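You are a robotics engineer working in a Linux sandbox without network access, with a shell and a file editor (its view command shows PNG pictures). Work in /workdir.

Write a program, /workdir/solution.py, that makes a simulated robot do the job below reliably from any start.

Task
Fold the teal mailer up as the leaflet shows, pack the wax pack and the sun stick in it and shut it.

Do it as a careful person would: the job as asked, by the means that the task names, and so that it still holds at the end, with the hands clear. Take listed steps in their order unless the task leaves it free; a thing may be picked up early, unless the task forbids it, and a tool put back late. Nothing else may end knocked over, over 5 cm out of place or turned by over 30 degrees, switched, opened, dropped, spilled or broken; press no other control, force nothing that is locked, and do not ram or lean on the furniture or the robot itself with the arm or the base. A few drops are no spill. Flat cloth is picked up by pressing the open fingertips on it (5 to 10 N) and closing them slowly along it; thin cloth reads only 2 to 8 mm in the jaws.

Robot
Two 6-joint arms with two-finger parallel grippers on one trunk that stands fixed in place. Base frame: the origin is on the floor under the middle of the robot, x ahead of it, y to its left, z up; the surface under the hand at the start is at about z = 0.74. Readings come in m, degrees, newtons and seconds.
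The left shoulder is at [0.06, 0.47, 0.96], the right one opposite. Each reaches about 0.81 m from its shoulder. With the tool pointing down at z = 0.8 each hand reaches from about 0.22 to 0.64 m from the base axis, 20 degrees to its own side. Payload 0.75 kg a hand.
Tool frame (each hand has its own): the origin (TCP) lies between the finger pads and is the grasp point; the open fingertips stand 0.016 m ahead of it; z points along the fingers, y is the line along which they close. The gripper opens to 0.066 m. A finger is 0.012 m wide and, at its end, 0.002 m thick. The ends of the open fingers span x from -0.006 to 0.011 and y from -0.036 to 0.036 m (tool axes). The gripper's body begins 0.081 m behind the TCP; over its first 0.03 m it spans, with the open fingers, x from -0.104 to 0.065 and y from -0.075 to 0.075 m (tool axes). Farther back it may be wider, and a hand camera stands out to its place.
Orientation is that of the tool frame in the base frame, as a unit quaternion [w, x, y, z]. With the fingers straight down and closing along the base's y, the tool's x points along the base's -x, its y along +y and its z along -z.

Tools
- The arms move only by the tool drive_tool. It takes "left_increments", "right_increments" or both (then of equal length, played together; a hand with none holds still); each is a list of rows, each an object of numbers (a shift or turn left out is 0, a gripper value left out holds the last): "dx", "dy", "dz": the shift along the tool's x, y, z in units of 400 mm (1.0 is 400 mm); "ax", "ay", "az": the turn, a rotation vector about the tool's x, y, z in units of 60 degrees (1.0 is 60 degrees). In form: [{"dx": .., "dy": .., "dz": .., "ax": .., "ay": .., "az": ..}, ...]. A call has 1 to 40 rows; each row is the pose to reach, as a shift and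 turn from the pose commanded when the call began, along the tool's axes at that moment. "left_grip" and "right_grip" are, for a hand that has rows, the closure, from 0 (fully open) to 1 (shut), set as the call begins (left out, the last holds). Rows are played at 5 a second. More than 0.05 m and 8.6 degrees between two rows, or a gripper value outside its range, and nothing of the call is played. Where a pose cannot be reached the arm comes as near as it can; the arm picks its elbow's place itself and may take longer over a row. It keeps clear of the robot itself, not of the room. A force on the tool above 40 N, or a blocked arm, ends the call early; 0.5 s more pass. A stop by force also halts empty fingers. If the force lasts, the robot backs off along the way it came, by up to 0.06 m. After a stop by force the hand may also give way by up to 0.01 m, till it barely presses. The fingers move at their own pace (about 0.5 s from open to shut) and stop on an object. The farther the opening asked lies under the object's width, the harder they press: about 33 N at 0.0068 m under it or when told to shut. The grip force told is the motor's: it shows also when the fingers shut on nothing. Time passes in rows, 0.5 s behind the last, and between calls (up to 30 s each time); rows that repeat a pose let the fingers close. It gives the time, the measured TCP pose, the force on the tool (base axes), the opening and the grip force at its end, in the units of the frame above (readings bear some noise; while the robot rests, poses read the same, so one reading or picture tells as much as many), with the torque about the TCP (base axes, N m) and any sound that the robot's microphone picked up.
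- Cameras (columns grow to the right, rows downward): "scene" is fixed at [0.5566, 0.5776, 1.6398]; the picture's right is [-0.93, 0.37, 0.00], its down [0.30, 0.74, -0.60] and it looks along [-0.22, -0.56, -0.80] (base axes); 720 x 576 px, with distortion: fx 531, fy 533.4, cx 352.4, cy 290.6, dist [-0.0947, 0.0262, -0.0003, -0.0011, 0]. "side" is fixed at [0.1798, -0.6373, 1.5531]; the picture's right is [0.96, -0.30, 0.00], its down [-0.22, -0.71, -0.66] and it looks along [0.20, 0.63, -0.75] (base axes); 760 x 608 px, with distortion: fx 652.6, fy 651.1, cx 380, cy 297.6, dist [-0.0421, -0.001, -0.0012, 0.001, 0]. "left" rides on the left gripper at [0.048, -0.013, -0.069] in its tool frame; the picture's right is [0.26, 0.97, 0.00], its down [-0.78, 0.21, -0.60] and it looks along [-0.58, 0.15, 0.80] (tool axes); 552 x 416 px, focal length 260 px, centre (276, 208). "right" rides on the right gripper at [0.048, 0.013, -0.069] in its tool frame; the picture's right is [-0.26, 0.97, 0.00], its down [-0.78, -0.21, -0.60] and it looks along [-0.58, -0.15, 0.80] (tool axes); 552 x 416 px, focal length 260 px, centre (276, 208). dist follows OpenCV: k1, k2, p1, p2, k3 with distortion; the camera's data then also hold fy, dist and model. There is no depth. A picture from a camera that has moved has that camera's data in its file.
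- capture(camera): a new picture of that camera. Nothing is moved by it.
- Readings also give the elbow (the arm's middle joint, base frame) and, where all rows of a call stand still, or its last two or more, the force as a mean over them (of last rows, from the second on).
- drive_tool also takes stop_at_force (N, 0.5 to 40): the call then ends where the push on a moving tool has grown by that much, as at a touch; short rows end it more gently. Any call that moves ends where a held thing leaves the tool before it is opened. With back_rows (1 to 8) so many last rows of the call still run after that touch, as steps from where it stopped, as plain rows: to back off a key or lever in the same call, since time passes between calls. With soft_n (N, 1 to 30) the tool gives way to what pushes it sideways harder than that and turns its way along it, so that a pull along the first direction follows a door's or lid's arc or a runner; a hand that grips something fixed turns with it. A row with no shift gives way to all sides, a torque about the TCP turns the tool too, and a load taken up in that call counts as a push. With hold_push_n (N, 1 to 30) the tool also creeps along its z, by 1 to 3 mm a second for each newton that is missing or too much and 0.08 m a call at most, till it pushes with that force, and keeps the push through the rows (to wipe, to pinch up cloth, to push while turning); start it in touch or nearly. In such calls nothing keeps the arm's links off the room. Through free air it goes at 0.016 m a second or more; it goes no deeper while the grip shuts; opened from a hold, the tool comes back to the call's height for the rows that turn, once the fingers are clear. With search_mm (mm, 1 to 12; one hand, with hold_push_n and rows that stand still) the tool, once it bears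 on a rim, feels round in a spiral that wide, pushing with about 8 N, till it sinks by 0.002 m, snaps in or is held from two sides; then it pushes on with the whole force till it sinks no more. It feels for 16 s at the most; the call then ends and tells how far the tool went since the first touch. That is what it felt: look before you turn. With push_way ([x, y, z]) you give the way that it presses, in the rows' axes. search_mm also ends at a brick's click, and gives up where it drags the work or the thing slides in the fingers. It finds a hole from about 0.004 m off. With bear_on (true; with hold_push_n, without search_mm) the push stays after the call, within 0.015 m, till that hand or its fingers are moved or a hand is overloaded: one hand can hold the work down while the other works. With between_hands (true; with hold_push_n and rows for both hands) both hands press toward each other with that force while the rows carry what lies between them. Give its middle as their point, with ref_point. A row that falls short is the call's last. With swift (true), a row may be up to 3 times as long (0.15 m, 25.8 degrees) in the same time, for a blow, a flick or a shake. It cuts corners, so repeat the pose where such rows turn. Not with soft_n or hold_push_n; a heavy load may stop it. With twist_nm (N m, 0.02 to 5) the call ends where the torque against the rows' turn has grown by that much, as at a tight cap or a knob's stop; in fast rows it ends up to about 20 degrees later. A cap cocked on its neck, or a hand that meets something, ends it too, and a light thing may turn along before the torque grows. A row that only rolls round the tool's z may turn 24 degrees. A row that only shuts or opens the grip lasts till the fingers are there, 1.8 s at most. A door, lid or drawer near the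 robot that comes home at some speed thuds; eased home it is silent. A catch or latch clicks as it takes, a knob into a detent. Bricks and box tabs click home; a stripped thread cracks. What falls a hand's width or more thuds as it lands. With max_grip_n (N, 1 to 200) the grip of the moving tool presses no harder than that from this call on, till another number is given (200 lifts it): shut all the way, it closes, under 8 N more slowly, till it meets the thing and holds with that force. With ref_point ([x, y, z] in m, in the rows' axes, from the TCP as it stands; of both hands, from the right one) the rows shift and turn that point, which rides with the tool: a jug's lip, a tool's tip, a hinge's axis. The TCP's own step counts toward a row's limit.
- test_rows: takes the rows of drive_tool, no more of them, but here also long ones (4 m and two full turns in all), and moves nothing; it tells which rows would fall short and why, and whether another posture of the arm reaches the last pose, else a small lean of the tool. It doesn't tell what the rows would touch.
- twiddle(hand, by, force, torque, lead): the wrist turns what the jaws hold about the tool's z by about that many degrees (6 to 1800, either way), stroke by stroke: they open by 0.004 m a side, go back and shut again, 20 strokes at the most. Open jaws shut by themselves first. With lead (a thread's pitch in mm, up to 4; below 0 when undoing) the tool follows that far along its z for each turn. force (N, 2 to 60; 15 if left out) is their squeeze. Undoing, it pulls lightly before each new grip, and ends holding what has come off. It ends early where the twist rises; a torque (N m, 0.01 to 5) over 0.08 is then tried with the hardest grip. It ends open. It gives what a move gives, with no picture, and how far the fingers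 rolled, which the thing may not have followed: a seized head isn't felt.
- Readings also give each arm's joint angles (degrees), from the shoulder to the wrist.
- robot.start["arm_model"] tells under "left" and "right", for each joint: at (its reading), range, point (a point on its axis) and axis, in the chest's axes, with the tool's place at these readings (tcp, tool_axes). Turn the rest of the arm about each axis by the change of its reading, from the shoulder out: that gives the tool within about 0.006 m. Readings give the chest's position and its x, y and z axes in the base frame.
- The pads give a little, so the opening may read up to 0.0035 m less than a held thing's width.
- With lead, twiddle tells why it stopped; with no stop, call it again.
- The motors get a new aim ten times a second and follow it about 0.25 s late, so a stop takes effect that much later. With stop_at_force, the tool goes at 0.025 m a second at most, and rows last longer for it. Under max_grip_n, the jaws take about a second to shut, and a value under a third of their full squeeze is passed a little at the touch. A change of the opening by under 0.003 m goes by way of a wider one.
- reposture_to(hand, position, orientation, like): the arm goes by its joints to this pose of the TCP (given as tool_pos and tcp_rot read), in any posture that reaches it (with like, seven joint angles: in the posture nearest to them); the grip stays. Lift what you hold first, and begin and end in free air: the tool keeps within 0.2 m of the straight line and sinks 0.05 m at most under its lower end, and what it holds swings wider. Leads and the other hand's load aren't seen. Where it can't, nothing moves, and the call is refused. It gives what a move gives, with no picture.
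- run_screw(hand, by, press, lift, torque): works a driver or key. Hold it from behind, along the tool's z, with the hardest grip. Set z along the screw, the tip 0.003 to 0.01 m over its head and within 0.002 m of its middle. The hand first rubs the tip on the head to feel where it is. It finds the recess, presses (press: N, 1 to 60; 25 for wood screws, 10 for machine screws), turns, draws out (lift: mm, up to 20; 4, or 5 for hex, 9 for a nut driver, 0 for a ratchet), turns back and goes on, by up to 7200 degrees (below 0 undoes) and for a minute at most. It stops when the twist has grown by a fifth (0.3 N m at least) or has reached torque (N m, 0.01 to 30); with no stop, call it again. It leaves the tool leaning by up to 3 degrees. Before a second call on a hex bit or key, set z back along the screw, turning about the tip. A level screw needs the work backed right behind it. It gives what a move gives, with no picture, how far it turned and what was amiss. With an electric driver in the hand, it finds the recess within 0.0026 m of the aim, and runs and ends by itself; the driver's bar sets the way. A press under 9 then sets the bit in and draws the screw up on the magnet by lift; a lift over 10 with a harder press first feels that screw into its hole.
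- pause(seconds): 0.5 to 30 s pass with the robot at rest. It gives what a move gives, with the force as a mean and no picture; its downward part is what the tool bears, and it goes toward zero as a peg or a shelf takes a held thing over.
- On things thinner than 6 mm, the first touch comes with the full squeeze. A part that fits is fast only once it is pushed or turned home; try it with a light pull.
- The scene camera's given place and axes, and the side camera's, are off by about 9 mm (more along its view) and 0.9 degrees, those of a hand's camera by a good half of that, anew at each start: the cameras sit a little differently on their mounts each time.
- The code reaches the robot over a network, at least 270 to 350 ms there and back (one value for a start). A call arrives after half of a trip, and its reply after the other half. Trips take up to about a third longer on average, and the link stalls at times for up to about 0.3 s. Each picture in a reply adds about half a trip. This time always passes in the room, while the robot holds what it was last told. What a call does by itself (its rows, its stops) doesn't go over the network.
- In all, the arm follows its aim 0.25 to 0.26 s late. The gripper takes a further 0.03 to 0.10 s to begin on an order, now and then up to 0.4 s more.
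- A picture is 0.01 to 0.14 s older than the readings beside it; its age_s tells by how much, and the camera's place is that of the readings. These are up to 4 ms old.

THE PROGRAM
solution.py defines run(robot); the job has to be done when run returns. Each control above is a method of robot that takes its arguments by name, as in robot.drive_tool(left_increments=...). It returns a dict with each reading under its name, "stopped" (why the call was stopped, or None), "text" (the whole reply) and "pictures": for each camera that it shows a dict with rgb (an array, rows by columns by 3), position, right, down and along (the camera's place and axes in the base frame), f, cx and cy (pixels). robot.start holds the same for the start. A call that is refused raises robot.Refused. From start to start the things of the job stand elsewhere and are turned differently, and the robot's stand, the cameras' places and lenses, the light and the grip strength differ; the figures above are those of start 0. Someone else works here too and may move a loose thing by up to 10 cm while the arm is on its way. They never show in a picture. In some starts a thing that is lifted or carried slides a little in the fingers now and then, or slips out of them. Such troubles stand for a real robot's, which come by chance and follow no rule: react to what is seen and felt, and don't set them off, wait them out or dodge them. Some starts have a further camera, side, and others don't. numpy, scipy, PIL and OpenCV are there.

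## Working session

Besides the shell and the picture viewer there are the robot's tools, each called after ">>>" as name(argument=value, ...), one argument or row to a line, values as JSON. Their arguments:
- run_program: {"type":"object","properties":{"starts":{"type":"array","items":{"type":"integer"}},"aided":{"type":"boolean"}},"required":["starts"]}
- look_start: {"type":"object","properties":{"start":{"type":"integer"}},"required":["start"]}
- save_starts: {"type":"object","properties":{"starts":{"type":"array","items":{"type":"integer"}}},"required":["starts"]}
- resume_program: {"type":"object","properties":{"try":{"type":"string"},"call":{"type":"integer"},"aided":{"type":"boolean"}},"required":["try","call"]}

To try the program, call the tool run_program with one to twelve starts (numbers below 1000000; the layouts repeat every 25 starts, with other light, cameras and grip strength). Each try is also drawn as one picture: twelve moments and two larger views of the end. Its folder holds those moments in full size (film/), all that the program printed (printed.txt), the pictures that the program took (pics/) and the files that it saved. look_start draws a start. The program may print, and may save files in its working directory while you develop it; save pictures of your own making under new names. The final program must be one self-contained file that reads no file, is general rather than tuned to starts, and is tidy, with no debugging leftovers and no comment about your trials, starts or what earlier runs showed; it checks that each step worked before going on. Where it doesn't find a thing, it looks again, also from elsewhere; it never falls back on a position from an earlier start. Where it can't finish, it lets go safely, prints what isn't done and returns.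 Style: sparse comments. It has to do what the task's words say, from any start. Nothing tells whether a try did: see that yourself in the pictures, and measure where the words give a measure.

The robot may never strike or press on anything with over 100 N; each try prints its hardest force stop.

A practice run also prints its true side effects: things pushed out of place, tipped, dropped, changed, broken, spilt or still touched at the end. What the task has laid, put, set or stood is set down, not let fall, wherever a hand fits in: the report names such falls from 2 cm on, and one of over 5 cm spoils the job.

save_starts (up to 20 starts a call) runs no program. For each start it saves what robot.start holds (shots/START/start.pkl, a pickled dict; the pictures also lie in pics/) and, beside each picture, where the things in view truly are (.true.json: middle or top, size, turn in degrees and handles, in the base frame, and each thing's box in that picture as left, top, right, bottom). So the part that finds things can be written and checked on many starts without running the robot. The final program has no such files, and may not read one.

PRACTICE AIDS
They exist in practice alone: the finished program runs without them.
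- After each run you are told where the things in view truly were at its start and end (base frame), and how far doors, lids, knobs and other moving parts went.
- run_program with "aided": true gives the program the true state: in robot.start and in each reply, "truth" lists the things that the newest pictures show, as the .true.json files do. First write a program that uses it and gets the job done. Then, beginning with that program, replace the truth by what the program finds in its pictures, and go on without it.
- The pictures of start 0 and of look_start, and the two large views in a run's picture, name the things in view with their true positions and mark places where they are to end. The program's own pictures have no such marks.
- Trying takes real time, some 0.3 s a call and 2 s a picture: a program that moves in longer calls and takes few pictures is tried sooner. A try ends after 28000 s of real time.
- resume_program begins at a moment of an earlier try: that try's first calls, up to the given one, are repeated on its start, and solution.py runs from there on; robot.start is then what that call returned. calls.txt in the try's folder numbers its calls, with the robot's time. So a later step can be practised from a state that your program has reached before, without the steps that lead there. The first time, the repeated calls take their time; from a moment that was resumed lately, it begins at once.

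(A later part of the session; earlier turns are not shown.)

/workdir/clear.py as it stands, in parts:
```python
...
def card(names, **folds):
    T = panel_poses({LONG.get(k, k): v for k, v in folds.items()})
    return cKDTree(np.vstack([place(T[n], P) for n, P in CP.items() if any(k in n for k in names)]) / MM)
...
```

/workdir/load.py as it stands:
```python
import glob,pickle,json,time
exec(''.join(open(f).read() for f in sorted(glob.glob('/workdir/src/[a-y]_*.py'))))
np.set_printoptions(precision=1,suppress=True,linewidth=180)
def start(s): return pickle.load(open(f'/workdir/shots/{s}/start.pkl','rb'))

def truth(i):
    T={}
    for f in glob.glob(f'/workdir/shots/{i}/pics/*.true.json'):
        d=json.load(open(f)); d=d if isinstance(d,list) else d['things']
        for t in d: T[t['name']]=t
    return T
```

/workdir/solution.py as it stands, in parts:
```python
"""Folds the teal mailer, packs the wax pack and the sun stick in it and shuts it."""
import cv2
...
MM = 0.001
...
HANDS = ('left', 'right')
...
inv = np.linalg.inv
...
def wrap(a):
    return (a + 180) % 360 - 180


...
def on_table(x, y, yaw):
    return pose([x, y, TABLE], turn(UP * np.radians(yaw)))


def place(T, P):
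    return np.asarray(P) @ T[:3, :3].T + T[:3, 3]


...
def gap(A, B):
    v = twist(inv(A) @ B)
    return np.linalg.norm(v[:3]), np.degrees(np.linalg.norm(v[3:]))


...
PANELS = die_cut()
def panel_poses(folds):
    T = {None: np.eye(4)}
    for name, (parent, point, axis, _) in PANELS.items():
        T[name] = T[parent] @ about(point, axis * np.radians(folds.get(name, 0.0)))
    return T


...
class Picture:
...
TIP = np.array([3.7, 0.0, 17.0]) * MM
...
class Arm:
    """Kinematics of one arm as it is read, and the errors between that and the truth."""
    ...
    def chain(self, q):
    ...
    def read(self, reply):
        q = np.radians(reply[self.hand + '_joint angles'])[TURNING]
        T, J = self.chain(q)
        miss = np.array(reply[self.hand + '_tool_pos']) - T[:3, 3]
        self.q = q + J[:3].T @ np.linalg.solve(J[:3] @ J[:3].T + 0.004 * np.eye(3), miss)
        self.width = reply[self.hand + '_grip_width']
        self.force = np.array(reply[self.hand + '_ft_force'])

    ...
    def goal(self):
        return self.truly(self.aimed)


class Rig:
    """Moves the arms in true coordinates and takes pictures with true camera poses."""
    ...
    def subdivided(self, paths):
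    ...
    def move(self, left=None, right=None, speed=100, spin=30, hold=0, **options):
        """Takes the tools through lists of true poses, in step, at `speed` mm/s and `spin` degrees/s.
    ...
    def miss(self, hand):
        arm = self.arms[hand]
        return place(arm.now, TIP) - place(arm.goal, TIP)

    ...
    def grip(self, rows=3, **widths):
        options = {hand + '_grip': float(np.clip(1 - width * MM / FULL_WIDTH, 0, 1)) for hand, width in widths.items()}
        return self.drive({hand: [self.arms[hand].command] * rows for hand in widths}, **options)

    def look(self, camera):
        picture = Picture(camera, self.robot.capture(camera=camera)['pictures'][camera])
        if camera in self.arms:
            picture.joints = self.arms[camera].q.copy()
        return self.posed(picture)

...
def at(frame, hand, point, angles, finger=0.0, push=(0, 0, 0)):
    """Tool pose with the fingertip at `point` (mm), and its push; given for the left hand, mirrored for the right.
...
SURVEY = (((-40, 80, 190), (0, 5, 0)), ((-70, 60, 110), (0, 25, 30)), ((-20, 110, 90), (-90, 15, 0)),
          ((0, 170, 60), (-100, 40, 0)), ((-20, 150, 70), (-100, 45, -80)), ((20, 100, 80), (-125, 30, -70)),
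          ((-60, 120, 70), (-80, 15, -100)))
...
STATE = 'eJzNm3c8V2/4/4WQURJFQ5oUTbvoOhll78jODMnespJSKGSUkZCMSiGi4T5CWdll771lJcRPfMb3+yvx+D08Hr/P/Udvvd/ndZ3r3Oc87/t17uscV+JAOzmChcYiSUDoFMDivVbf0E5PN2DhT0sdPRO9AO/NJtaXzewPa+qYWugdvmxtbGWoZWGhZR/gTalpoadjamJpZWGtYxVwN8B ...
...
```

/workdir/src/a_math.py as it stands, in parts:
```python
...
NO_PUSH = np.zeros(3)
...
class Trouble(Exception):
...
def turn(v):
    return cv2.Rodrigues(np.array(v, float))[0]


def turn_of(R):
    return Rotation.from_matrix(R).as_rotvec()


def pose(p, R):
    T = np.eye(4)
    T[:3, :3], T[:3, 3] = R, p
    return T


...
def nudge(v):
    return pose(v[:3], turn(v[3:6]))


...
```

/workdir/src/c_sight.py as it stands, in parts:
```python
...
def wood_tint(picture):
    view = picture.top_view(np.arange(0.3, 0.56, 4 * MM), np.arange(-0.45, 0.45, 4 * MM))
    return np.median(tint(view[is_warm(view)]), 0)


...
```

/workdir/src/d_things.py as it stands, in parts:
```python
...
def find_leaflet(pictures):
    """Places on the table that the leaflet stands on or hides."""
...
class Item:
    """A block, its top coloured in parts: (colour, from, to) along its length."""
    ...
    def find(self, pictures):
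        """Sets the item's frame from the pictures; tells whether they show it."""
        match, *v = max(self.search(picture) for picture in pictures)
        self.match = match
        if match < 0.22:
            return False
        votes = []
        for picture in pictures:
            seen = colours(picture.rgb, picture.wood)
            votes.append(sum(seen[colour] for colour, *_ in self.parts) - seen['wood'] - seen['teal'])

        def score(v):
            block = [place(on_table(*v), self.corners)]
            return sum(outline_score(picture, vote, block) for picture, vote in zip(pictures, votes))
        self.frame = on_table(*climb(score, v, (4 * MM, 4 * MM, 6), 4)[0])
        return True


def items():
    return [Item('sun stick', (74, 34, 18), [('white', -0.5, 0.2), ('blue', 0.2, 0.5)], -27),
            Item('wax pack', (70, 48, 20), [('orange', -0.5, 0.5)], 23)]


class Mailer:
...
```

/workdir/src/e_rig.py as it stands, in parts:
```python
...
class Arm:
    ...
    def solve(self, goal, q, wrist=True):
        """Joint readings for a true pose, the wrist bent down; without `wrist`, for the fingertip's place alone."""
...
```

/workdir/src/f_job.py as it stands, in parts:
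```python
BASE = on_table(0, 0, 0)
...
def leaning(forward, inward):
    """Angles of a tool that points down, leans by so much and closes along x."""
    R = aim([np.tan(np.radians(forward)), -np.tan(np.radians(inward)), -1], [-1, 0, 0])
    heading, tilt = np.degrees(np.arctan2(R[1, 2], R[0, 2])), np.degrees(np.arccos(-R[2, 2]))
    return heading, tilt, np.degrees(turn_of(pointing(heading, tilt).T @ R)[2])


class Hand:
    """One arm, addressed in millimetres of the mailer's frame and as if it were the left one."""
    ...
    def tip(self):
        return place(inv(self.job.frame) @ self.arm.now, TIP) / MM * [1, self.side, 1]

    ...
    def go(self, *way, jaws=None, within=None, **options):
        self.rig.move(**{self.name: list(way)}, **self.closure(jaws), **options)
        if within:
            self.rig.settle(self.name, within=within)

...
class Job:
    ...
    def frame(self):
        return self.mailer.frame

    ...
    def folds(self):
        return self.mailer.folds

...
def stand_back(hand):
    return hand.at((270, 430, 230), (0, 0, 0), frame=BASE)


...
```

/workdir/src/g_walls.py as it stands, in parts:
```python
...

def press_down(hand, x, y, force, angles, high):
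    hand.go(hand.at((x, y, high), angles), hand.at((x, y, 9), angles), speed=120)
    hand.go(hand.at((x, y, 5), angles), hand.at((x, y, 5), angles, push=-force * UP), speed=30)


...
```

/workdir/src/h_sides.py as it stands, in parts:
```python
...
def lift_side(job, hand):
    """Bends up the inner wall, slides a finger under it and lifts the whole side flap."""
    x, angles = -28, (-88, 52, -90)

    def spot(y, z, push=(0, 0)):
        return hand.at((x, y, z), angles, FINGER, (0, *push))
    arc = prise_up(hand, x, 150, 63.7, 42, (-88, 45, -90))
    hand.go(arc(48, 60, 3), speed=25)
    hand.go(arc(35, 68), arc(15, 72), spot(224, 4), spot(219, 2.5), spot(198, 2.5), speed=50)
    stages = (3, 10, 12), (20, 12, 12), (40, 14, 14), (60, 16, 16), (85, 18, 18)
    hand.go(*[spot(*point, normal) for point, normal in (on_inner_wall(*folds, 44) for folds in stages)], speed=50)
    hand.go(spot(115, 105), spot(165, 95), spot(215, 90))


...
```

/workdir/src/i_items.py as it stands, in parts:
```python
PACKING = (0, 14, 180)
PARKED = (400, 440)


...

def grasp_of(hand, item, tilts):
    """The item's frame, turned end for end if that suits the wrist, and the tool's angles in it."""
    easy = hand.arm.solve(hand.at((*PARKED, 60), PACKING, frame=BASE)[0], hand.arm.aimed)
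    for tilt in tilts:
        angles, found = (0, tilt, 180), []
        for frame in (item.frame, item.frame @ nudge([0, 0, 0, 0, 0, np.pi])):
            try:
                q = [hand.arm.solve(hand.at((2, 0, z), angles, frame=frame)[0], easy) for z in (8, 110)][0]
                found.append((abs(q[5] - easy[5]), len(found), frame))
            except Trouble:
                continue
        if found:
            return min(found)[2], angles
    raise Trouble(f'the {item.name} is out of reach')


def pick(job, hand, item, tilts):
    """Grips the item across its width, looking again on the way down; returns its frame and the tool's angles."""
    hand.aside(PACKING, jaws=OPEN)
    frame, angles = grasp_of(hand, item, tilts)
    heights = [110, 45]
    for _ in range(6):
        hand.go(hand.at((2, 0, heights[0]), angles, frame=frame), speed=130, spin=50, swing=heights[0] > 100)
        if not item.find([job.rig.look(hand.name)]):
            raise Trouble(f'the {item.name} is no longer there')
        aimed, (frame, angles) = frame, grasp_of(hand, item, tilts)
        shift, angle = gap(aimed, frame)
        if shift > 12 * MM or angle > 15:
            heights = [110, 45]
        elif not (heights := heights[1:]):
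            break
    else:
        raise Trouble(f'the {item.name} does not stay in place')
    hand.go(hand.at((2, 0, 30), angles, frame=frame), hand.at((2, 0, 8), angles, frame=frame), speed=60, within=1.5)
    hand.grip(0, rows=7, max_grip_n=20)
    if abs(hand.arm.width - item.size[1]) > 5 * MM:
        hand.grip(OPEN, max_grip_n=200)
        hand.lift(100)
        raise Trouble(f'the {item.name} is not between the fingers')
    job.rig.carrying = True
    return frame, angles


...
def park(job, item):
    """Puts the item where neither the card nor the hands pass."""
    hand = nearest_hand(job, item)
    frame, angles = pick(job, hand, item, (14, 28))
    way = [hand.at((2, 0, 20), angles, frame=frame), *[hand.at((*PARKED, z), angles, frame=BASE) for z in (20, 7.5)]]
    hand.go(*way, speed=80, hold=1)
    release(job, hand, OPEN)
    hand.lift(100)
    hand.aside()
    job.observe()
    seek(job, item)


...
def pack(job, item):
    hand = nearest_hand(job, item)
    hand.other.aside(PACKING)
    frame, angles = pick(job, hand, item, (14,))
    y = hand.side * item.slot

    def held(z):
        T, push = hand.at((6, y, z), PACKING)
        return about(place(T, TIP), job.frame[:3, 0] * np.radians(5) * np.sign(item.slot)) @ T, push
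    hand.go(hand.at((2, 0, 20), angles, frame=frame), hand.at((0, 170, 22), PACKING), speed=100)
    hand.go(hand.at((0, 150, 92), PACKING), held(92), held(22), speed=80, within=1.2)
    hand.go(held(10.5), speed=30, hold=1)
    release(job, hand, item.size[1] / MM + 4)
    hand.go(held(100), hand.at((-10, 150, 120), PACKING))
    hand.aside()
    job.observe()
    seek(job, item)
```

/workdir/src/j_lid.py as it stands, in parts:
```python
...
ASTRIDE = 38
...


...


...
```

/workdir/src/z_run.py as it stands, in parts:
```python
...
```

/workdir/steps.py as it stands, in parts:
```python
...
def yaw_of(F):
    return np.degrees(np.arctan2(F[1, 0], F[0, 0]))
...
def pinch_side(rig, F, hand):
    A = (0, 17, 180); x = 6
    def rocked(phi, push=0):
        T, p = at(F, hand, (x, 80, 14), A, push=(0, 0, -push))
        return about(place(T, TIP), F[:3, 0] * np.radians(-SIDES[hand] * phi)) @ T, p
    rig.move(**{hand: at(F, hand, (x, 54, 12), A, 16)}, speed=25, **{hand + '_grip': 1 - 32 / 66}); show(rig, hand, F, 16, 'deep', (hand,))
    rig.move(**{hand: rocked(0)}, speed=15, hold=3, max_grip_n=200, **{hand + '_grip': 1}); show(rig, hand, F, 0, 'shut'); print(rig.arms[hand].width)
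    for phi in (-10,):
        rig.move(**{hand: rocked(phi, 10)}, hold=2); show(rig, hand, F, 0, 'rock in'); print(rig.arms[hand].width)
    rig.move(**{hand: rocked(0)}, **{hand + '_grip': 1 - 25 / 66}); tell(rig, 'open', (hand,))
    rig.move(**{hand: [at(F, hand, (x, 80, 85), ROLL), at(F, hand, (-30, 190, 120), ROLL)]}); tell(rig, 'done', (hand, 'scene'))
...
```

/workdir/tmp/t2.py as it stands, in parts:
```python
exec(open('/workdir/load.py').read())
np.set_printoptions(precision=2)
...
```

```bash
def hold_wall(hand):
    angles = (-90, 48, 90)
    hand.go(hand.at((-15, 130, 100), angles), hand.at((-15, 81, 76), angles), within=1.2)
    hand.go(hand.at((-15, 81, 67), angles), hand.at((-15, 81, 67), angles, push=-12 * UP), speed=30)


def on_lid(job, hand, gape, inset, forward, off=2.5, push=1.0):
    """The rear finger on the lid, `inset` from its ridge, with the lid `gape` degrees open."""
    normal = np.array([sin(gape), cos(gape)])
    x, z = [lid_x(job), 64] + (94.5 - inset) * np.array([-cos(gape), sin(gape)]) + off * normal
    angles = leaning(forward, np.interp(gape, (30, 90), (15, 32)))
    return hand.at((x, 20, z), angles, -ASTRIDE / 2, (-push * normal[0], 0, -push * normal[1]))


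def astride(job, hand, gape, fold):
    """One finger on the lid and the other on the tuck, bending it in by `fold` degrees."""
    forward = np.interp(gape, (25, 50, 90), (28, 8, -8))
    inset = (2.5 + ASTRIDE * sin(gape - fold + forward) - 2.5 * cos(fold)) / -sin(fold)
    return on_lid(job, hand, gape, inset, forward)


def shut_lid(job):
    hand, holder = job.left, job.right
    holder.aside((-90, 48, 90), jaws=0)
    hand.aside(leaning(0, 45), jaws=ASTRIDE)
    job.observe()
    hold_wall(holder)
    gape = lid_gape(job)
    if gape > 25:
        hand.go(hand.at((20, 170, 225), leaning(0, 45)), on_lid(job, hand, gape, -38, -8, 7), spin=45, within=2)
        hand.go(on_lid(job, hand, gape, -16, -8, 7), on_lid(job, hand, gape, 8, -8, 5), speed=30)
        stages = (78, 108), (66, 110), (54, 110), (42, 110), (34, 110), (25, 106)
        hand.go(*[astride(job, hand, *stage) for stage in stages if stage[0] < gape],
                on_lid(job, hand, 22, 26, 10), speed=30)
    else:
        hand.go(hand.at((-20, 100, 140), leaning(0, 15)), on_lid(job, hand, gape + 10, 22, -4))
    hand.go(on_lid(job, hand, 16, 22, -4), on_lid(job, hand, 7, 22, -8), on_lid(job, hand, -1, 22, -8, push=6),
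            speed=20, hold=15)
    for each in (hand, holder):
        each.lift(60)
        each.aside()
    job.observe({'lid': 180 - job.folds['back'], 'tuck': 90, 'left wing': 90, 'right wing': 90})


E
cat > src/z_run.py <<'E'
def stages(job):
    """What is to be done, in the leaflet's order: name, step, and the test that it is done."""
    yield 'finding the mailer', partial(survey, job), lambda: len(job.pictures) > 0
    for item in job.items:
        yield f'making room for the {item.name}', partial(park, job, item), partial(is_parked, item)
    yield 'raising the back wall', partial(raise_wall, job, 1), lambda: job.folds['back'] > 55
    yield 'raising the front wall', partial(raise_wall, job, -1), lambda: job.folds['front'] > 55
    for hand in (job.left, job.right):
        yield f'folding the {hand.name} ears', partial(fold_ears, job, hand), lambda hand=hand: not unfolded_ears(job, hand)
    for hand in (job.right, job.left):
        yield f'folding the {hand.name} side', partial(fold_side, job, hand), partial(side_is_up, job, hand)
    for item in job.items:
        yield f'packing the {item.name}', partial(pack, job, item), partial(is_packed, job, item)
    yield 'folding the wings and the tuck', partial(fold_flaps, job), partial(flaps_are_in, job)
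    yield 'shutting the lid', partial(shut_lid, job), lambda: lid_gape(job) < 4


def work(job):
    plan = list(stages(job))
    for index, stage in enumerate(plan):
        if not job.attempt(*stage):
            print('Not done:', '; '.join(name for name, *_ in plan[index:]))
            return
    print('The mailer is folded, packed and shut.')


def run(robot):
    work(Job(robot))
E
python3 - <<'E'
import os
os.chdir('/workdir')
s=open('src/a_math.py').read()
s=s.replace('import cv2\n','from functools import partial\n\nimport cv2\n'); open('src/a_math.py','w').write(s)
s=open('src/f_job.py').read()
s=s.replace('''            if done():
                return
            try:''','''            if done():
                return True
            try:''').replace('''        if not done():
            raise Trouble(what)
''','''        return done()
''')
s=s.replace('''for view in rig.views])
''','''for view in rig.views])
    job.observe()
    for item in job.items:
        seek(job, item)
''')
open('src/f_job.py','w').write(s)
s=open('src/z_run.py').read()
s=s.replace("lambda: len(job.pictures) > 0","lambda: all(item.frame is not None for item in job.items)"); open('src/z_run.py','w').write(s)
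s=open('src/g_walls.py').read()
s=s.replace("    job.together(lambda hand: (shifted(hand.arm.goal, [0, 0, 0.001]), NO_PUSH))\n","").replace("WORK_X = 410\n\n\n","").replace("FINGER = OPEN / 2\n","FINGER = OPEN / 2\nWORK_X = 410\n"); open('src/g_walls.py','w').write(s)
E
python3 tmp/t1.py | cut -c1-90
```

```text
 0 0.82+ 0.89+ 0.07  0.94+ ( 38  -5) | 0.75+ 0.05  0.86+ 0.00  ( 27  -2) | [990, 640, 584]
 1 0.86+ 0.87+ 0.00  0.77+ ( 38   6) | 0.69+ 0.00  0.06+ 0.64+ ( 20  -2) | [616, 636, 990]
 2 0.99+ 0.69+ 0.00  0.91+ ( 12   1) | 0.22+ 0.02  0.59+ 0.34  | [990, 648, 636] [990, 648
 3 0.66+ 0.83+ 0.00  0.93+ ( 33   0) | 0.81+ 0.00  0.43+ 0.03  ( 19   1) | [800, 800, 990]
 4 0.91+ 0.94+ 0.10  0.85+ (  8   0) | 0.64+ 0.00  0.82+ 0.80+ (  5  -0) | [668, 676, 696]
 5 0.93+ 0.90+ 0.05  0.79+ ( 14   0) | 0.78+ 0.00  0.85+ 0.76+ ( 32  -2) | [628, 628, 628]
 6 0.10+ 0.15+ 0.04  0.83+ | 0.92+ 0.02  0.50+ 0.87+ (  9  -4) | [724, 724, 732] [724, 724
 7 0.68+ 0.64+ 0.06  0.94+ ( 45  -0) | 0.83+ 0.00  0.77+ 0.71+ ( 29   0) | [656, 640, 990]
 8 0.88+ 0.88+ 0.00  0.86+ ( 46  -4) | 0.62+ 0.00  0.00  0.62+ ( 37   4) | [776, 768, 768]
 9 0.63+ 0.73+ 0.06  0.92+ ( 52   4) | 0.66+ 0.13  0.86+ 0.85+ ( 28  -1) | [748, 672, 704]
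10 1.00+ 0.00  0.04  0.76+ ( 12   0) | 0.16+ 0.01  0.74+ 0.79+ | [990, 672, 648] [990, 672
11 0.43+ 0.90+ 0.00  0.91+ ( 10  -4) | 0.93+ 0.00  0.63+ 0.59+ (  6  -1) | [648, 648, 652]
12 0.62+ 0.88+ 0.09  0.59+ ( 36   9) | 0.86+ 0.02  0.79+ 0.75+ ( 11   0) | [752, 708, 696]
13 0.88+ 0.78+ 0.04  0.84+ (  4  -1) | 0.09  0.00  0.71+ 0.78+ | [692, 672, 672] [692, 672
14 0.98+ 0.85+ 0.00  0.75+ ( 14  -1) | 0.61+ 0.07  0.91+ 0.69+ ( 27 -27) | [716, 700, 692]
15 0.94+ 0.92+ 0.04  0.89+ ( 10   1) | 0.18+ 0.00  0.86+ 0.73+ | [720, 724, 728] [720, 720
16 0.91+ 0.64+ 0.07  0.48+ (  4  -0) | 0.86+ 0.07  0.79+ 0.83+ (  2  13) | [732, 708, 704]
17 0.93+ 0.87+ 0.05  0.80+ ( 26  -4) | 0.26  0.00  0.66+ 0.92+ (332 -18) | [672, 632, 990]
18 0.85+ 0.84+ 0.04+ 0.08  ( 22  -3) | 0.77+ 0.08  0.77+ 0.66+ ( 23   2) | [990, 596, 592]
19 0.88+ 0.92+ 0.03  0.92+ (  2  -2) | 0.91+ 0.00  0.90+ 0.80+ ( 10  -0) | [712, 712, 720]
20 0.73+ 0.88+ 0.09  0.65+ ( 11 -10) | 0.76+ 0.00  0.79+ 0.72+ (  9  -1) | [624, 640, 990]
21 0.85+ 0.00  0.00  0.83+ ( 22   1) | 0.72+ 0.00  0.40+ 0.84+ ( 38   2) | [700, 676, 990]
22 0.94+ 0.94+ 0.11+ 0.86+ (  9   1) | 0.26+ 0.00  0.51  0.86+ (  6  88) | [680, 676, 764]
23 0.79+ 0.94+ 0.07  0.08  (  4  -5) | 0.83+ 0.00  0.80+ 0.78+ ( 12   0) | [680, 668, 990]
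24 0.86+ 0.86+ 0.00  0.95+ ( 32  -1) | 0.49+ 0.02  0.16  0.87+ ( 34 -84) | [990, 668, 640]
['scene', 'right', 'left', 'side'] 0.23582029342651367
```

```bash
cd /workdir; sed -i 's/if match < 0.22:/if match < 0.36:/' src/d_things.py; rm steps.py
cat > dev.py <<'E'
# ---- development only ----
import pickle, base64, zlib, sys, time
np.set_printoptions(precision=1, suppress=True, linewidth=170)
NAMES = {'front wall': ('F', 'front'), 'back wall': ('B', 'back'), 'lid': ('Lid', 'lid'), 'tuck flap': ('Tk', 'tuck')}
for _h in HANDS:
    for _n, _k, _p in (('front ear', 'fe', 'front ear'), ('back ear', 'be', 'back ear'), ('outer wall', 'o', 'outer'), ('wall top', 't', 'top'), ('inner wall', 'i', 'inner'), ('lid wing', 'w', 'wing')):
        NAMES[_h + ' ' + _n] = (_h[0] + _k, _h + ' ' + _p)
SHORT = {p: k for k, p in NAMES.values()}
USE_TRUTH = False; WATCH = []; STOP = None; LOG = []; LAST = {}; OUT = open('full.txt', 'w')
def note(*a): print(*a, file=OUT, flush=True)
_print = print
def say(*a): _print(*a); note(*a)
def where(depth=2):
    f = sys._getframe(depth)
    while f.f_code.co_name in ('call', 'drive', 'move', 'go', '_go', 'spy_go', 'grip', 'settle', 'bear', 'lift', 'together', 'spy_observe'): f = f.f_back
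    return f'{f.f_code.co_name}:{f.f_lineno}'
class Spy:
    def __init__(s, robot, calls=0):
        s.robot = robot; s.start = robot.start; s.Refused = robot.Refused; s.calls = calls; s.truth = {}; s.shots = 0; s.clock = 0
    def __getattr__(s, name):
        def call(**kw):
            r = getattr(s.robot, name)(**kw); s.calls += 1; s.clock = r.get('clock', s.clock)
            if name == 'capture':
                s.shots += 1
                for t in r.get('truth') or []: s.truth[t['name']] = t
            else:
                s.truth = {}
                if r['stopped']: (note if 'left the tool' in r['stopped'] else say)(f'   [{s.calls}] STOP', where(), r['stopped'][:150])
                if r.get('heard'): note(f'   [{s.calls}] HEARD', where(), r['heard'])
            return r
        return call
def true_mailer(T):
    m = T.get('teal mailer')
    return (on_table(m['centre'][0], m['centre'][1], m['yaw'] + 90) if m else None), {NAMES[n[12:]][1]: t['now'] for n, t in T.items() if 'now' in t}
def xyz(F): return f'{F[0, 3] * 1000:.0f} {F[1, 3] * 1000:.0f} {yaw_of(F):.0f}'
def light(p): return {k: v for k, v in p.__dict__.items() if k != 'rgb'}
_observe = Job.observe
def spy_observe(job, worked=None):
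    before = (job.frame.copy(), dict(job.folds)); t0 = time.time(); _observe(job, worked); spy = job.rig.robot
    F, K = true_mailer(spy.truth); tag = where()
    LOG.append(dict(kind='observe', tag=tag, call=spy.calls, shot=spy.shots, before=before, worked=worked, pictures=[light(p) for p in job.pictures], truth=dict(spy.truth), after=(job.frame.copy(), dict(job.folds))))
    pickle.dump(LOG, open('obs.pkl', 'wb'))
    err = ''
    if F is not None:
        e = inv(F) @ job.frame; err = f' || err {e[0, 3] * 1000:.1f} {e[1, 3] * 1000:.1f} {yaw_of(e):.1f} ' + ' '.join(f'{SHORT[k]}{job.folds[k] - v:+.0f}' for k, v in K.items() if abs(job.folds[k] - v) > 5)
    if USE_TRUTH:
        job.folds.update(K); err = err if USE_TRUTH > 1 else ''
        if F is not None: job.mailer.frame = F
    K = {**job.folds, **K}; shown = {k: v for k, v in K.items() if abs(v - LAST.get(k, 0)) > 3}; LAST.update(shown)
    note(f'[{spy.calls}] {tag}', ' '.join(f'{SHORT[k]}={v:.0f}' for k, v in shown.items()), '|', xyz(job.frame if F is None else F), err)
Job.observe = spy_observe
_find = Item.find
def spy_find(item, pictures):
    ok = _find(item, pictures); spy = JOB[0].rig.robot; t = spy.truth.get(item.name)
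    LOG.append(dict(kind='item', name=item.name, call=spy.calls, shot=spy.shots, pictures=[light(p) for p in pictures], truth=dict(spy.truth), frame=JOB[0].frame.copy()))
    err = ''
    if t and ok:
        T = on_table(*t['centre'][:2], t['yaw']); e = inv(T) @ item.frame; err = f"|| err {e[0, 3] * 1000:.1f} {e[1, 3] * 1000:.1f} {wrap(2 * yaw_of(e)) / 2:.1f} z={t['centre'][2]} tilt={t['tilt']} box: {xyz(inv(JOB[0].frame) @ T)}"
    note(f'   [{spy.calls}] {item.name} {item.match:.2f}', xyz(item.frame) if ok else 'NOT FOUND', err)
    return ok
Item.find = spy_find
_go = Hand.go
def spy_go(hand, *way, **options):
    _go(hand, *way, **options); tag = where()
    if tag.split(':')[0] in WATCH:
        job = hand.job; s = [1, hand.side, 1]; spy = job.rig.robot
        line = f'     [{spy.calls}] {tag} {hand.name[0]} tip {hand.tip()} miss {job.rig.miss(hand.name) @ job.frame[:3, :3] * s / MM} f {np.round(hand.arm.force @ job.frame[:3, :3] * s)} w {hand.arm.width / MM:.1f}'
        for c in (hand.name, 'scene'): job.rig.look(c)
        F, K = true_mailer(spy.truth); shown = {k: v for k, v in K.items() if abs(v - LAST.get(k, 0)) > 3}; LAST.update(shown)
        note(line, ' '.join(f'{SHORT[k]}={v:.0f}' for k, v in shown.items()), '|', '' if F is None else xyz(F) + '/' + str(spy.truth['teal mailer']['tilt']))
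Hand.go = spy_go
JOB = []
def checkpoint(job, index):
    rig = job.rig
    st = dict(calls=rig.robot.calls, index=index, rig={k: v for k, v in rig.__dict__.items() if k not in ('robot', 'arms', 'views')}, arms={h: a.__dict__ for h, a in rig.arms.items()},
              mailer=job.mailer.__dict__, items=[i.frame for i in job.items], job={k: v for k, v in job.__dict__.items() if k not in ('rig', 'hands', 'left', 'right', 'items', 'mailer', 'pictures')})
    pickle.dump(st, open(f'ck_{index}.pkl', 'wb'))
def restore(robot):
    st = pickle.loads(zlib.decompress(base64.b64decode(STATE)))
    rig = Rig.__new__(Rig); rig.__dict__.update(st['rig']); rig.robot = Spy(robot, st['calls']); rig.arms = {}; rig.views = []
    for h, d in st['arms'].items(): rig.arms[h] = Arm.__new__(Arm); rig.arms[h].__dict__.update(d)
    real = globals()['Rig']; globals()['Rig'] = lambda robot: rig; job = Job(robot); globals()['Rig'] = real
    job.mailer.__dict__.update(st['mailer']); job.__dict__.update(st['job'])
    for i, f in zip(job.items, st['items']): i.frame = f
    return job, st['index']
class Done(Exception): pass
_attempt = Job.attempt
COUNT = [0, 0]
def spy_attempt(job, what, *a, **k):
    index = COUNT[0]; COUNT[0] += 1
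    if index < COUNT[1]: return True
    checkpoint(job, index); note(f'== {index} {what} (call {job.rig.robot.calls}, {job.rig.robot.clock:.0f} s)')
    if STOP is not None and index >= STOP: raise Done
    return _attempt(job, what, *a, **k)
Job.attempt = spy_attempt
def print(*a): say(f'[{JOB[0].rig.robot.calls}]', *a)
def run(robot):
    job, COUNT[1] = restore(robot) if 'STATE' in globals() else (Job(Spy(robot)), 0)
    JOB.append(job)
    try: work(job)
    except Done: pass
    say('calls', job.rig.robot.calls, 'clock', job.rig.robot.clock, ' '.join(f'{SHORT[k]}={v:.0f}' for k, v in {**job.folds, **LAST}.items()))
E
cat > build.py <<'E'
#!/usr/bin/env python3
"""build.py final | build.py 'python settings' [run_prefix index] -> solution.py"""
import sys,glob,base64,zlib,pickle
src=''.join(open(f).read() for f in sorted(glob.glob('/workdir/src/[a-z]_*.py')))
if sys.argv[1]!='final':
    src+=open('/workdir/dev.py').read()
    if len(sys.argv)>2:
        d=glob.glob(f'/workdir/runs/{sys.argv[2]}*/ck_{sys.argv[3]}.pkl')[0]; b=open(d,'rb').read()
        src+='STATE = %r\n'%base64.b64encode(zlib.compress(b)).decode(); print(d.split('/')[-2],'call',pickle.loads(b)['calls'])
    src+=(open(sys.argv[1]).read() if sys.argv[1].endswith('.py') else sys.argv[1])+'\n'
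compile(src,'s','exec'); open('/workdir/solution.py','w').write(src)
E
cat > dry.py <<'E'
#!/usr/bin/env python3
"""dry.py starts... : kinematic dry run: reach, joint limits, clearances."""
import sys, itertools, collections, cv2
exec(open('/workdir/load.py').read()); exec(open('/workdir/src/z_run.py').read())
from scipy.spatial import cKDTree
SRC = ''.join(open(f).read() for f in sorted(glob.glob('/workdir/src/[a-z]_*.py'))).split('\n')
def box(x, y, z, step=9):
    return np.array(list(itertools.product(*[np.linspace(a, b, max(2, int(abs(b - a) / step) + 1)) for a, b in (x, y, z)])))
def shell(x, y, z):
    P = box(x, y, z); return P[np.any((P == P.min(0)) | (P == P.max(0)), 1)]
CL = {}
def cloud(hand, w):
    w = round(w)
    if (hand, w) in CL: return CL[hand, w]
    s = 1 if hand == 'left' else -1; P = {}; F = []
    for z in np.linspace(12, -72, 14):
        t = min(1, (17 - z) / 62)
        for x in np.linspace(-1.4 - 23.6 * t, 8.8 + 21.2 * t, 2 + int(4 * t)):
            for y in np.linspace(5.4 * t, 2 + 28 * t, 2): F += [(x, w / 2 + y, z), (x, -w / 2 - y, z)]
    P['finger'] = np.array(F); P['rail'] = shell((-20, 30), (-77, 77), (-98, -72)); P['body'] = shell((-25, 30), (-35, 35), (-190, -98))
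    P['cam'] = shell((40, 68), (-s * 13 - 12, -s * 13 + 12), (-92, -68)); P['stalk'] = shell((-110, -60), (-22, 22), (-135, -90))
    CL[hand, w] = np.vstack(list(P.values())) * MM, np.concatenate([[k] * len(v) for k, v in P.items()]); return CL[hand, w]
CP = {}
for n, (*_, o) in PANELS.items():
    c = np.float32(o[:, :2] / MM); lo, hi = c.min(0), c.max(0)
    P = [(x, y) for x in np.arange(lo[0], hi[0], 6) for y in np.arange(lo[1], hi[1], 6) if cv2.pointPolygonTest(c, (float(x), float(y)), False) >= 0]
    P += [a + t * (b - a) for a, b in zip(c, np.roll(c, -1, 0)) for t in np.arange(0, 1, 5 / np.linalg.norm(b - a))]
    CP[n] = np.c_[np.array(P), np.full(len(P), 1.3)] * MM
LABEL = np.concatenate([[n] * len(P) for n, P in CP.items()])
WARN = collections.defaultdict(list); CARDCHECK = '-c' in sys.argv
def drive(self, paths, **o):
    self.robot.calls += (len(next(iter(self.subdivided(paths).values()))) + 39) // 40; self.robot.rows += len(next(iter(paths.values())))
    f = sys._getframe(1)
    while f.f_code.co_name in ('move', 'go', 'grip', 'settle', 'bear', 'lift', 'together'): f = f.f_back
    tag = f'{f.f_code.co_name}:{f.f_lineno}' + (f'<{f.f_back.f_code.co_name}:{f.f_back.f_lineno}' if f.f_code.co_name in ('aside', 'press_down', 'prise_up') else '')
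    tree = None
    if CARDCHECK:
        T = panel_poses(job.folds); card = np.vstack([place(job.frame @ T[n], P) for n, P in CP.items()]); up = card[:, 2] > 0.748
        if up.any(): tree = cKDTree(card[up])
    for h, a in self.arms.items():
        if h + '_grip' in o:
            a.width = max(0.002, 0.066 * (1 - o[h + '_grip']))
            if o.get('max_grip_n') == 20: held[:] = [min(job.items, key=lambda i: gap(i.frame, a.now)[0])]; a.width = held[0].size[1]
    W = {}; C = {h: cloud(h, a.width / MM) for h, a in self.arms.items()}
    def worst(k, v, info, lim):
        if v < lim and (k not in W or v < W[k][0]): W[k] = (round(float(v)), info)
    n = len(next(iter(paths.values())))
    for i in [*range(1, n - 1, 2), n - 1]:
        pts = {}
        for h, a in self.arms.items():
            if h in paths:
                q = a.aimed if i == n - 1 or np.any(np.abs(a.push) > 8) else paths[h][i]; a.q = q
                m = np.degrees(np.minimum(q - a.range[:, 0], a.range[:, 1] - q)); worst('limit', m.min(), int(m.argmin()), 4)
                worst('singular', abs(np.degrees(q[4])), '', 15)
            P = pts[h] = place(a.now, C[h][0]); names = C[h][1]
            if h in paths:
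                d = np.where(names == 'finger', 1, P[:, 2] - 0.74); worst('table', d.min() / MM, names[d.argmin()], 4)
                d = np.maximum(P[:, 0] - 0.178, P[:, 2] - 0.835); worst('platform', d.min() / MM, names[d.argmin()], 12)
                if P[:, 0].max() > 0.53:
                    d = leaf.query(P[:, :2] - np.outer(P[:, 2] - 0.74, [0.3, 0]), distance_upper_bound=0.05)[0]; worst('leaflet', d.min() / MM, names[d.argmin()], 18)
                if f.f_code.co_name not in ('pick', 'park', 'pack', 'release'):
                    for it in job.items:
                        d = np.linalg.norm(np.maximum(np.abs(place(inv(it.frame), P) - [0, 0, 0.01]) - it.size / 2, 0), axis=1); worst('item', d.min() / MM, names[d.argmin()], 12)
                if tree:
                    d, j = tree.query(P, distance_upper_bound=0.006)
                    for k in np.nonzero(d < 0.006)[0]: worst(f'{names[k]}-{LABEL[up][j[k]]}', d[k] / MM, '', 6)
        if gap(self.arms['left'].now, self.arms['right'].now)[0] < 0.3:
            d, j = cKDTree(pts['left']).query(pts['right'], distance_upper_bound=0.03)
            if d.min() < 1: worst('hands', d.min() / MM, C['left'][1][j[d.argmin()]] + '/' + C['right'][1][d.argmin()], 22)
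    for h in paths: a = self.arms[h]; a.q = a.aimed.copy(); a.told = a.chain(a.q)[0]
    for k, v in W.items(): WARN[tag, k].append((v[0], S, str(v[1])))
Rig.drive = drive; Rig.look = lambda *a: None; held = []
def observe(job, worked=None):
    job.folds.update(worked or {}); job.pictures = [0]
    if worked and 'right front ear' in worked: job.folds.update(front=69, back=62)
Job.observe = observe; Item.find = lambda *a: True
def release(job, hand, width):
    it = held[0]; tip = place(hand.arm.goal, TIP); y = hand.arm.goal[:3, 1]; it.frame = on_table(*tip[:2], np.degrees(np.arctan2(y[1], y[0])) + 90); hand.grip(width)
def survey(job):
    job.rig.move(*map(stand_back, job.hands.values()), speed=200, spin=40, swing=True)
    above = on_table(np.clip(blank[0, 3], 0.36, 0.39), np.clip(blank[1, 3], -0.05, 0.05), 0)
    for hand in job.hands.values():
        for point, angles in SURVEY: hand.go(hand.at(point, angles, frame=above), speed=200, spin=40, swing=True)
        hand.go(stand_back(hand), speed=200, spin=40, swing=True)
    job.mailer = Mailer(blank); job.surveyed = True
def attempt(job, what, step, done):
    try: step()
    except Trouble as t:
        tb = t.__traceback__; chain = []
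        while tb: chain.append(f'{tb.tb_frame.f_code.co_name}:{tb.tb_lineno}'); tb = tb.tb_next
        print(S, 'TROUBLE', what, t, chain[1:-2]); job.rig.carrying = False
    if what.startswith('raising the back'): job.xb = job.frame[0, 3]
    return True
Job.attempt = attempt
for S in [int(a) for a in sys.argv[1:] if a[0] != '-'] or range(25):
    class R: start = start(S); Refused = Exception; calls = 0; rows = 0
    job = Job(R()); T = truth(S); m = T['teal mailer']; blank = on_table(*m['centre'][:2], m['yaw'] + 90)
    P = [Picture(c, d) for c, d in R.start['pictures'].items() if c in ('scene', 'side')]
    for p in P: p.wood = wood_tint(p)
    job.leaflet = find_leaflet(P); leaf = cKDTree(job.leaflet)
    for it in job.items: it.frame = on_table(*T[it.name]['centre'][:2], T[it.name]['yaw'])
    for name, step, done in stages(job): job.attempt(name, step, done)
    print(S, f'xb={job.xb:.3f}', job.rig.robot.calls, job.rig.robot.rows, end='; ', flush=True)
print()
for (tag, k), v in WARN.items(): v.sort(); print(f'{tag} {k} {v[0][0]} {v[0][2]}', sorted({s for _, s, _ in v}) if len({s for _, s, _ in v}) < 9 else f'x{len({s for _, s, _ in v})} worst {v[0][1]}')
E
chmod +x dry.py build.py; time ./dry.py 6 -c
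```

```text
6 TROUBLE shutting the lid the left hand cannot reach [0.4 0.  0.8] ['shut_lid:1439', 'go:764']
6 xb=0.360 276 2259; 
park:1297 singular 12  [6]
release:78 singular 12  [6]
park:1299 limit 3 5 [6]
lift_wall:1000 finger-left wing 2  [6]
crease_back:1012 finger-left wing 2  [6]
crease_back:1013 finger-lid 5  [6]
crease_back:1013 finger-left wing 1  [6]
crease_back:1014 limit 4 5 [6]
crease_back:1014 platform 8 rail [6]
lift_wall:1000 finger-left front ear 2  [6]
lift_wall:1002 finger-left front ear 2  [6]
lift_wall:1003 finger-left front ear 1  [6]
press_down:919<raise_wall:1047 rail-right wing 1  [6]
crease_front:1026 finger-front 6  [6]
crease_front:1027 finger-front 2  [6]
fold_ear:1071 finger-left back ear 6  [6]
fold_ear:1072 finger-left back ear 2  [6]
fold_ear:1072 hands 18 rail/rail [6]
fold_ear:1072 finger-left front ear 1  [6]
fold_ear:1072 finger-front 4  [6]
fold_ear:1073 finger-left front ear 1  [6]
press_down:919<fold_ears:1087 finger-left front ear 4  [6]
press_down:920<fold_ears:1087 finger-left front ear 3  [6]
fold_ear:1071 finger-right back ear 5  [6]
fold_ear:1072 finger-right back ear 2  [6]
fold_ear:1072 cam-right front ear 6  [6]
fold_ear:1071 finger-right front ear 6  [6]
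fold_ear:1072 finger-right front ear 1  [6]
fold_ear:1073 finger-right front ear 1  [6]
fold_ears:1093 finger-left front ear 1  [6]
clamp_front:1119 finger-front 1  [6]
clamp_front:1120 finger-front 1  [6]
push_back_upright:1138 finger-right wing 1  [6]
push_back_upright:1138 rail-right wing 3  [6]
push_back_upright:1139 finger-lid 1  [6]
push_back_upright:1139 finger-right back ear 0  [6]
push_back_upright:1139 finger-right wing 1  [6]
push_back_upright:1139 rail-right wing 3  [6]
push_back_upright:1140 finger-right wing 1  [6]
push_back_upright:1140 rail-right wing 4  [6]
roll_side:1169 finger-right inner 1  [6]
roll_side:1169 finger-front 4  [6]
latch_side:1181 finger-right outer 3  [6]
latch_side:1181 rail-right inner 5  [6]
latch_side:1181 finger-right front ear 4  [6]
latch_side:1182 finger-right back ear 1  [6]
latch_side:1182 finger-right front ear 1  [6]
latch_side:1182 rail-right inner 2  [6]
latch_side:1184 finger-right front ear 2  [6]
latch_side:1184 finger-right back ear 1  [6]
latch_side:1184 hands 17 finger/rail [6]
latch_side:1184 rail-right inner 2  [6]
latch_side:1187 finger-right outer 2  [6]
latch_side:1187 rail-right inner 2  [6]
unclamp_front:1128 finger-front 1  [6]
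clamp_front:1118 finger-right top 5  [6]
clamp_front:1118 finger-right inner 5  [6]
clamp_front:1119 finger-right top 2  [6]
clamp_front:1119 finger-right inner 5  [6]
clamp_front:1120 finger-right top 5  [6]
clamp_front:1120 finger-right inner 5  [6]
roll_side:1169 finger-left inner 1  [6]
latch_side:1181 finger-left outer 4  [6]
latch_side:1181 rail-left inner 5  [6]
latch_side:1181 finger-left front ear 4  [6]
latch_side:1182 finger-left back ear 2  [6]
latch_side:1182 finger-left front ear 1  [6]
latch_side:1182 rail-left inner 2  [6]
latch_side:1184 finger-left front ear 2  [6]
latch_side:1184 finger-left back ear 2  [6]
latch_side:1184 rail-left inner 2  [6]
latch_side:1187 finger-left outer 1  [6]
latch_side:1187 rail-left inner 2  [6]
unclamp_front:1128 finger-right inner 5  [6]
unclamp_front:1128 finger-right top 5  [6]
unclamp_front:1129 finger-right top 5  [6]
unclamp_front:1129 finger-right inner 5  [6]
pick:1257 limit 3 5 [6]
pick:1268 singular 13  [6]
pick:1269 singular 13  [6]
pack:1321 finger-right inner 6  [6]
release:78 finger-right inner 4  [6]
release:78 finger-right top 5  [6]
pack:1321 finger-left inner 4  [6]
pack:1321 finger-left top 3  [6]
release:78 finger-left inner 3  [6]
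release:78 finger-left top 1  [6]
grip_lid:1345 finger-lid 1  [6]
grip_lid:1345 finger-tuck 2  [6]
grip_lid:1346 finger-lid 2  [6]
grip_lid:1346 finger-tuck 2  [6]
fold_wing:1359 finger-left wing 2  [6]
fold_wing:1359 rail-left wing 3  [6]
fold_wing:1360 finger-lid 2  [6]
fold_wing:1360 finger-left wing 1  [6]
fold_wing:1360 rail-left wing 2  [6]
fold_wing:1361 finger-lid 2  [6]
fold_wing:1361 finger-left wing 1  [6]
fold_wing:1361 rail-left wing 2  [6]
fold_tuck:1377 finger-lid 2  [6]
fold_tuck:1377 finger-tuck 1  [6]
fold_tuck:1378 finger-tuck 1  [6]
fold_tuck:1379 finger-tuck 3  [6]
fold_wing:1358 finger-right wing 3  [6]
fold_wing:1359 rail-right wing 2  [6]
fold_wing:1360 finger-right wing 1  [6]
fold_wing:1360 rail-right wing 4  [6]
fold_wing:1361 finger-right wing 1  [6]
fold_wing:1361 rail-right wing 4  [6]
release_wing:1365 finger-lid 1  [6]
release_wing:1365 finger-right wing 1  [6]
release_wing:1365 rail-right wing 3  [6]
release_wing:1365 finger-left wing 1  [6]
release_wing:1365 rail-left wing 2  [6]
hold_wall:1410 finger-right top 6  [6]
hold_wall:1410 finger-right outer 5  [6]
shut_lid:1437 finger-tuck 1  [6]
shut_lid:1437 finger-lid 2  [6]
real	0m7.429s
user	0m6.089s
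sys	0m0.290s
```

```bash
cd /workdir; cat > tmp/t3.py <<'E'
exec(open('/workdir/load.py').read())
class R: start=start(6); Refused=Exception
job=Job(R()); job.mailer=Mailer(on_table(.39,0,0)); job.folds.update(back=84,lid=5)
h=job.left; q=h.arm.aimed; print(np.degrees(h.arm.range).T)
h.arm.range[5]=[-4,4]
def sh(tag,T):
    global q
    try: q=h.arm.solve(T[0],q); print(tag,np.degrees(q).round())
    except Trouble as t: print(tag,t)
sh('a',h.at((20,170,225),leaning(0,45))); sh('b',on_lid(job,h,91,-38,-8,7))
for s in ((78,108),(66,110),(54,110),(42,110),(34,110),(25,106)): sh(s,astride(job,h,*s))
sh('22',on_lid(job,h,22,26,10)); sh('16',on_lid(job,h,16,22,-4)); sh('7',on_lid(job,h,7,22,-8)); sh('0',on_lid(job,h,-1,22,-8))
for p in ((400,440),(440,440),(480,440),(264,235),(277,331),(330,300),(614,245)):
  for hd in (-90,-45,0,90):
    sh((p,hd),h.at((*p,8),(hd,14,180),frame=BASE))
E
python3 tmp/t3.py
```

```text
[[-175. -104.    2. -175. -105. -175.]
 [ 175.   70.  178.  175.  126.  175.]]
a [ 22.  10. 106.  52.  57.  85.]
b [ 40.  36.  63.  31.  68. 119.]
(78, 108) [ 43.  34.  76.  28.  54. 119.]
(66, 110) [ 47.  32.  81.  21.  49. 125.]
(54, 110) [ 50.  31.  84.  13.  45. 134.]
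(42, 110) [ 55.  30.  88.  -1.  38. 148.]
(34, 110) [ 58.  31.  91. -15.  35. 162.]
(25, 106) [  62.   31.   94.  -33.   33. -180.]
22 [ 56.  33.  86.   1.  43. 147.]
16 [ 51.  37.  78.  15.  56. 133.]
7 [ 50.  39.  76.  18.  59. 130.]
0 [ 50.  40.  77.  18.  58. 130.]
((400, 440), -90) [ -4.  24. 123.  24.  37.  66.]
((400, 440), -45) [ -2.  20. 132.  30.  21. 106.]
((400, 440), 0) [   6.   18.  135.   -7.   13. -168.]
((400, 440), 90) [ 14.  25. 121. -22.  40. -58.]
((440, 440), -90) [ -4.  29. 113.  22.  41.  69.]
((440, 440), -45) [ -2.  24. 123.  25.  25. 112.]
((440, 440), 0) [   5.   23.  126.   -4.   17. -171.]
((440, 440), 90) [ 13.  30. 111. -20.  44. -62.]
((480, 440), -90) [ -4.  34. 103.  20.  46.  72.]
((480, 440), -45) [ -1.  29. 113.  21.  30. 116.]
((480, 440), 0) [   5.   27.  117.   -3.   22. -173.]
((480, 440), 90) [ 12.  35. 101. -19.  49. -66.]
((264, 235), -90) [ 41.  17. 138.  35.  19.  99.]
((264, 235), -45) [  50.   15.  141.   -7.    9. -168.]
((264, 235), 0) [ 58.  18. 137. -34.  21. -91.]
((264, 235), 90) [ 55.  26. 119. -11.  47. -27.]
((277, 331), -90) [ 21.  13. 146.  41.  20.  72.]
((277, 331), -45) [ 29.  11. 152.  46.   5. 119.]
((277, 331), 0) [ 41.  12. 150. -51.  12. -90.]
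((277, 331), 90) [ 42.  19. 134. -17.  38. -34.]
((330, 300), -90) [ 23.  19. 133.  32.  25.  84.]
((330, 300), -45) [ 29.  16. 139.  20.  11. 146.]
((330, 300), 0) [  38.   17.  138.  -32.   16. -111.]
((330, 300), 90) [ 40.  26. 120. -15.  44. -38.]
((614, 245), -90) [ 17.  62.  45.  14.  69. 102.]
((614, 245), -45) [ 20.  54.  62.   8.  51. 151.]
((614, 245), 0) [  24.   54.   63.   -7.   51. -152.]
((614, 245), 90) the left hand cannot reach [0.6 0.2 0.8]
```

```bash
cd /workdir; python3 - <<'E'
s=open('src/i_items.py').read()
s=s.replace("PARKED = (400, 440)\n","PARKED = (440, 440)\nPARKED_HEADING = 50\n")
a=s.index('def grasp_of'); b=s.index('def pick(')
s=s[:a]+'''def grasp_of(hand, item, tilts):
    """The item's frame, turned end for end if that suits the wrist, and the tool's angles in it."""
    easy = hand.arm.solve(hand.at((*PARKED, 60), (PARKED_HEADING, 14, 180), frame=BASE)[0], hand.arm.aimed)
    found = []
    for rank, tilt in enumerate(tilts):
        for frame in (item.frame, item.frame @ nudge([0, 0, 0, 0, 0, np.pi])):
            angles = (0, tilt, 180)
            try:
                q = np.degrees([hand.arm.solve(hand.at((2, 0, z), angles, frame=frame)[0], easy) for z in (8, 110)])
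            except Trouble:
                continue
            awkward = q[:, 4].min() < 18 or np.abs(q[:, 5]).max() > 165
            found.append((1000 * awkward + 60 * rank + abs(q[0, 5] - np.degrees(easy[5])), frame, angles))
    if not found:
        raise Trouble(f'the {item.name} is out of reach')
    return min(found, key=lambda grasp: grasp[0])[1:]


def level_way(start, end):
    """A straight way along which the tool keeps its lean."""
    angle = turn_of(end[0][:3, :3] @ start[0][:3, :3].T)
    return [(pose(start[0][:3, 3] + t * (end[0] - start[0])[:3, 3], turn(t * angle) @ start[0][:3, :3]), NO_PUSH)
            for t in np.linspace(0, 1, 6)]


'''+s[b:]
s=s.replace("pick(job, hand, item, (14, 28))","pick(job, hand, item, (14, 0, 28))")
s=s.replace('''    way = [hand.at((2, 0, 20), angles, frame=frame), *[hand.at((*PARKED, z), angles, frame=BASE) for z in (20, 7.5)]]
    hand.go(*way, speed=80, hold=1)
''','''    over, down = [hand.at((*PARKED, z), (PARKED_HEADING, *angles[1:]), frame=BASE) for z in (20, 7.5)]
    hand.go(*level_way(hand.at((2, 0, 20), angles, frame=frame), over), down, speed=80, hold=1)
''')
s=s.replace("hand.go(hand.at((2, 0, 20), angles, frame=frame), hand.at((0, 170, 22), PACKING), speed=100)","hand.go(*level_way(hand.at((2, 0, 20), angles, frame=frame), hand.at((0, 170, 22), PACKING)))")
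open('src/i_items.py','w').write(s)
s=open('src/f_job.py').read()
s=s.replace("-1], [-1, 0, 0])","-1], [1, 0, 0])"); open('src/f_job.py','w').write(s)
s=open('src/j_lid.py').read()
s=s.replace("angles, -ASTRIDE / 2,","angles, ASTRIDE / 2,"); open('src/j_lid.py','w').write(s)
E
(./dry.py 0 1 2 3 4 5 6 7 8 9 10 11 12 > tmp/d1.txt &  ./dry.py 13 14 15 16 17 18 19 20 21 22 23 24 > tmp/d2.txt; wait); cat tmp/d1.txt tmp/d2.txt
```

```text
0 xb=0.347 289 2389; 1 xb=0.343 296 2420; 2 xb=0.355 282 2325; 3 xb=0.360 303 2480; 4 xb=0.360 303 2488; 5 xb=0.335 289 2387; 6 xb=0.360 282 2340; 7 xb=0.347 289 2377; 8 xb=0.360 296 2420; 9 xb=0.360 289 2377; 10 xb=0.360 296 2404; 11 xb=0.355 289 2371; 12 xb=0.360 303 2483; 
crease_back:1013 platform -2 rail [0, 1, 5, 7]
crease_back:1014 limit 1 5 x13 worst 5
crease_back:1014 platform -16 rail x13 worst 5
fold_ear:1072 hands 18 rail/rail x13 worst 0
latch_side:1184 hands 17 finger/rail x13 worst 0
push_back_upright:1138 leaflet 5 stalk [1, 5]
push_back_upright:1140 leaflet 5 stalk [1]
pick:1278 platform -4 stalk [5, 7]
pick:1279 platform -6 stalk [5, 7]
park:1307 platform 8 stalk [5, 7]
crease_back:1013 limit 3 5 [5]
crease_back:1015 platform 10 rail [5]
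pick:1267 platform 11 finger [7]
13 xb=0.360 289 2372; 14 xb=0.360 296 2438; 15 xb=0.360 289 2394; 16 xb=0.360 289 2381; 17 xb=0.339 303 2458; 18 TROUBLE raising the back wall the right hand cannot reach [ 0.2 -0.1  0.8] ['raise_wall:1048', 'crease_back:1014', 'go:764']
18 xb=0.305 277 2295; 19 xb=0.360 303 2483; 20 xb=0.347 289 2374; 21 xb=0.360 289 2388; 22 xb=0.360 296 2447; 23 xb=0.360 303 2464; 24 xb=0.360 289 2411; 
crease_back:1014 limit 1 5 x11 worst 17
crease_back:1014 platform -12 rail x11 worst 17
fold_ear:1072 hands 17 rail/rail x12 worst 18
latch_side:1184 hands 17 finger/rail x12 worst 13
crease_back:1013 platform -27 rail [17, 18, 20]
crease_back:1013 limit 0 5 [17, 18]
pick:1278 platform 10 stalk [18]
pick:1279 platform 8 stalk [18]
aside:785<square_up:954 platform 2 rail [18]
pick:1278 leaflet 16 stalk [24]
pick:1279 leaflet 16 stalk [24]
```

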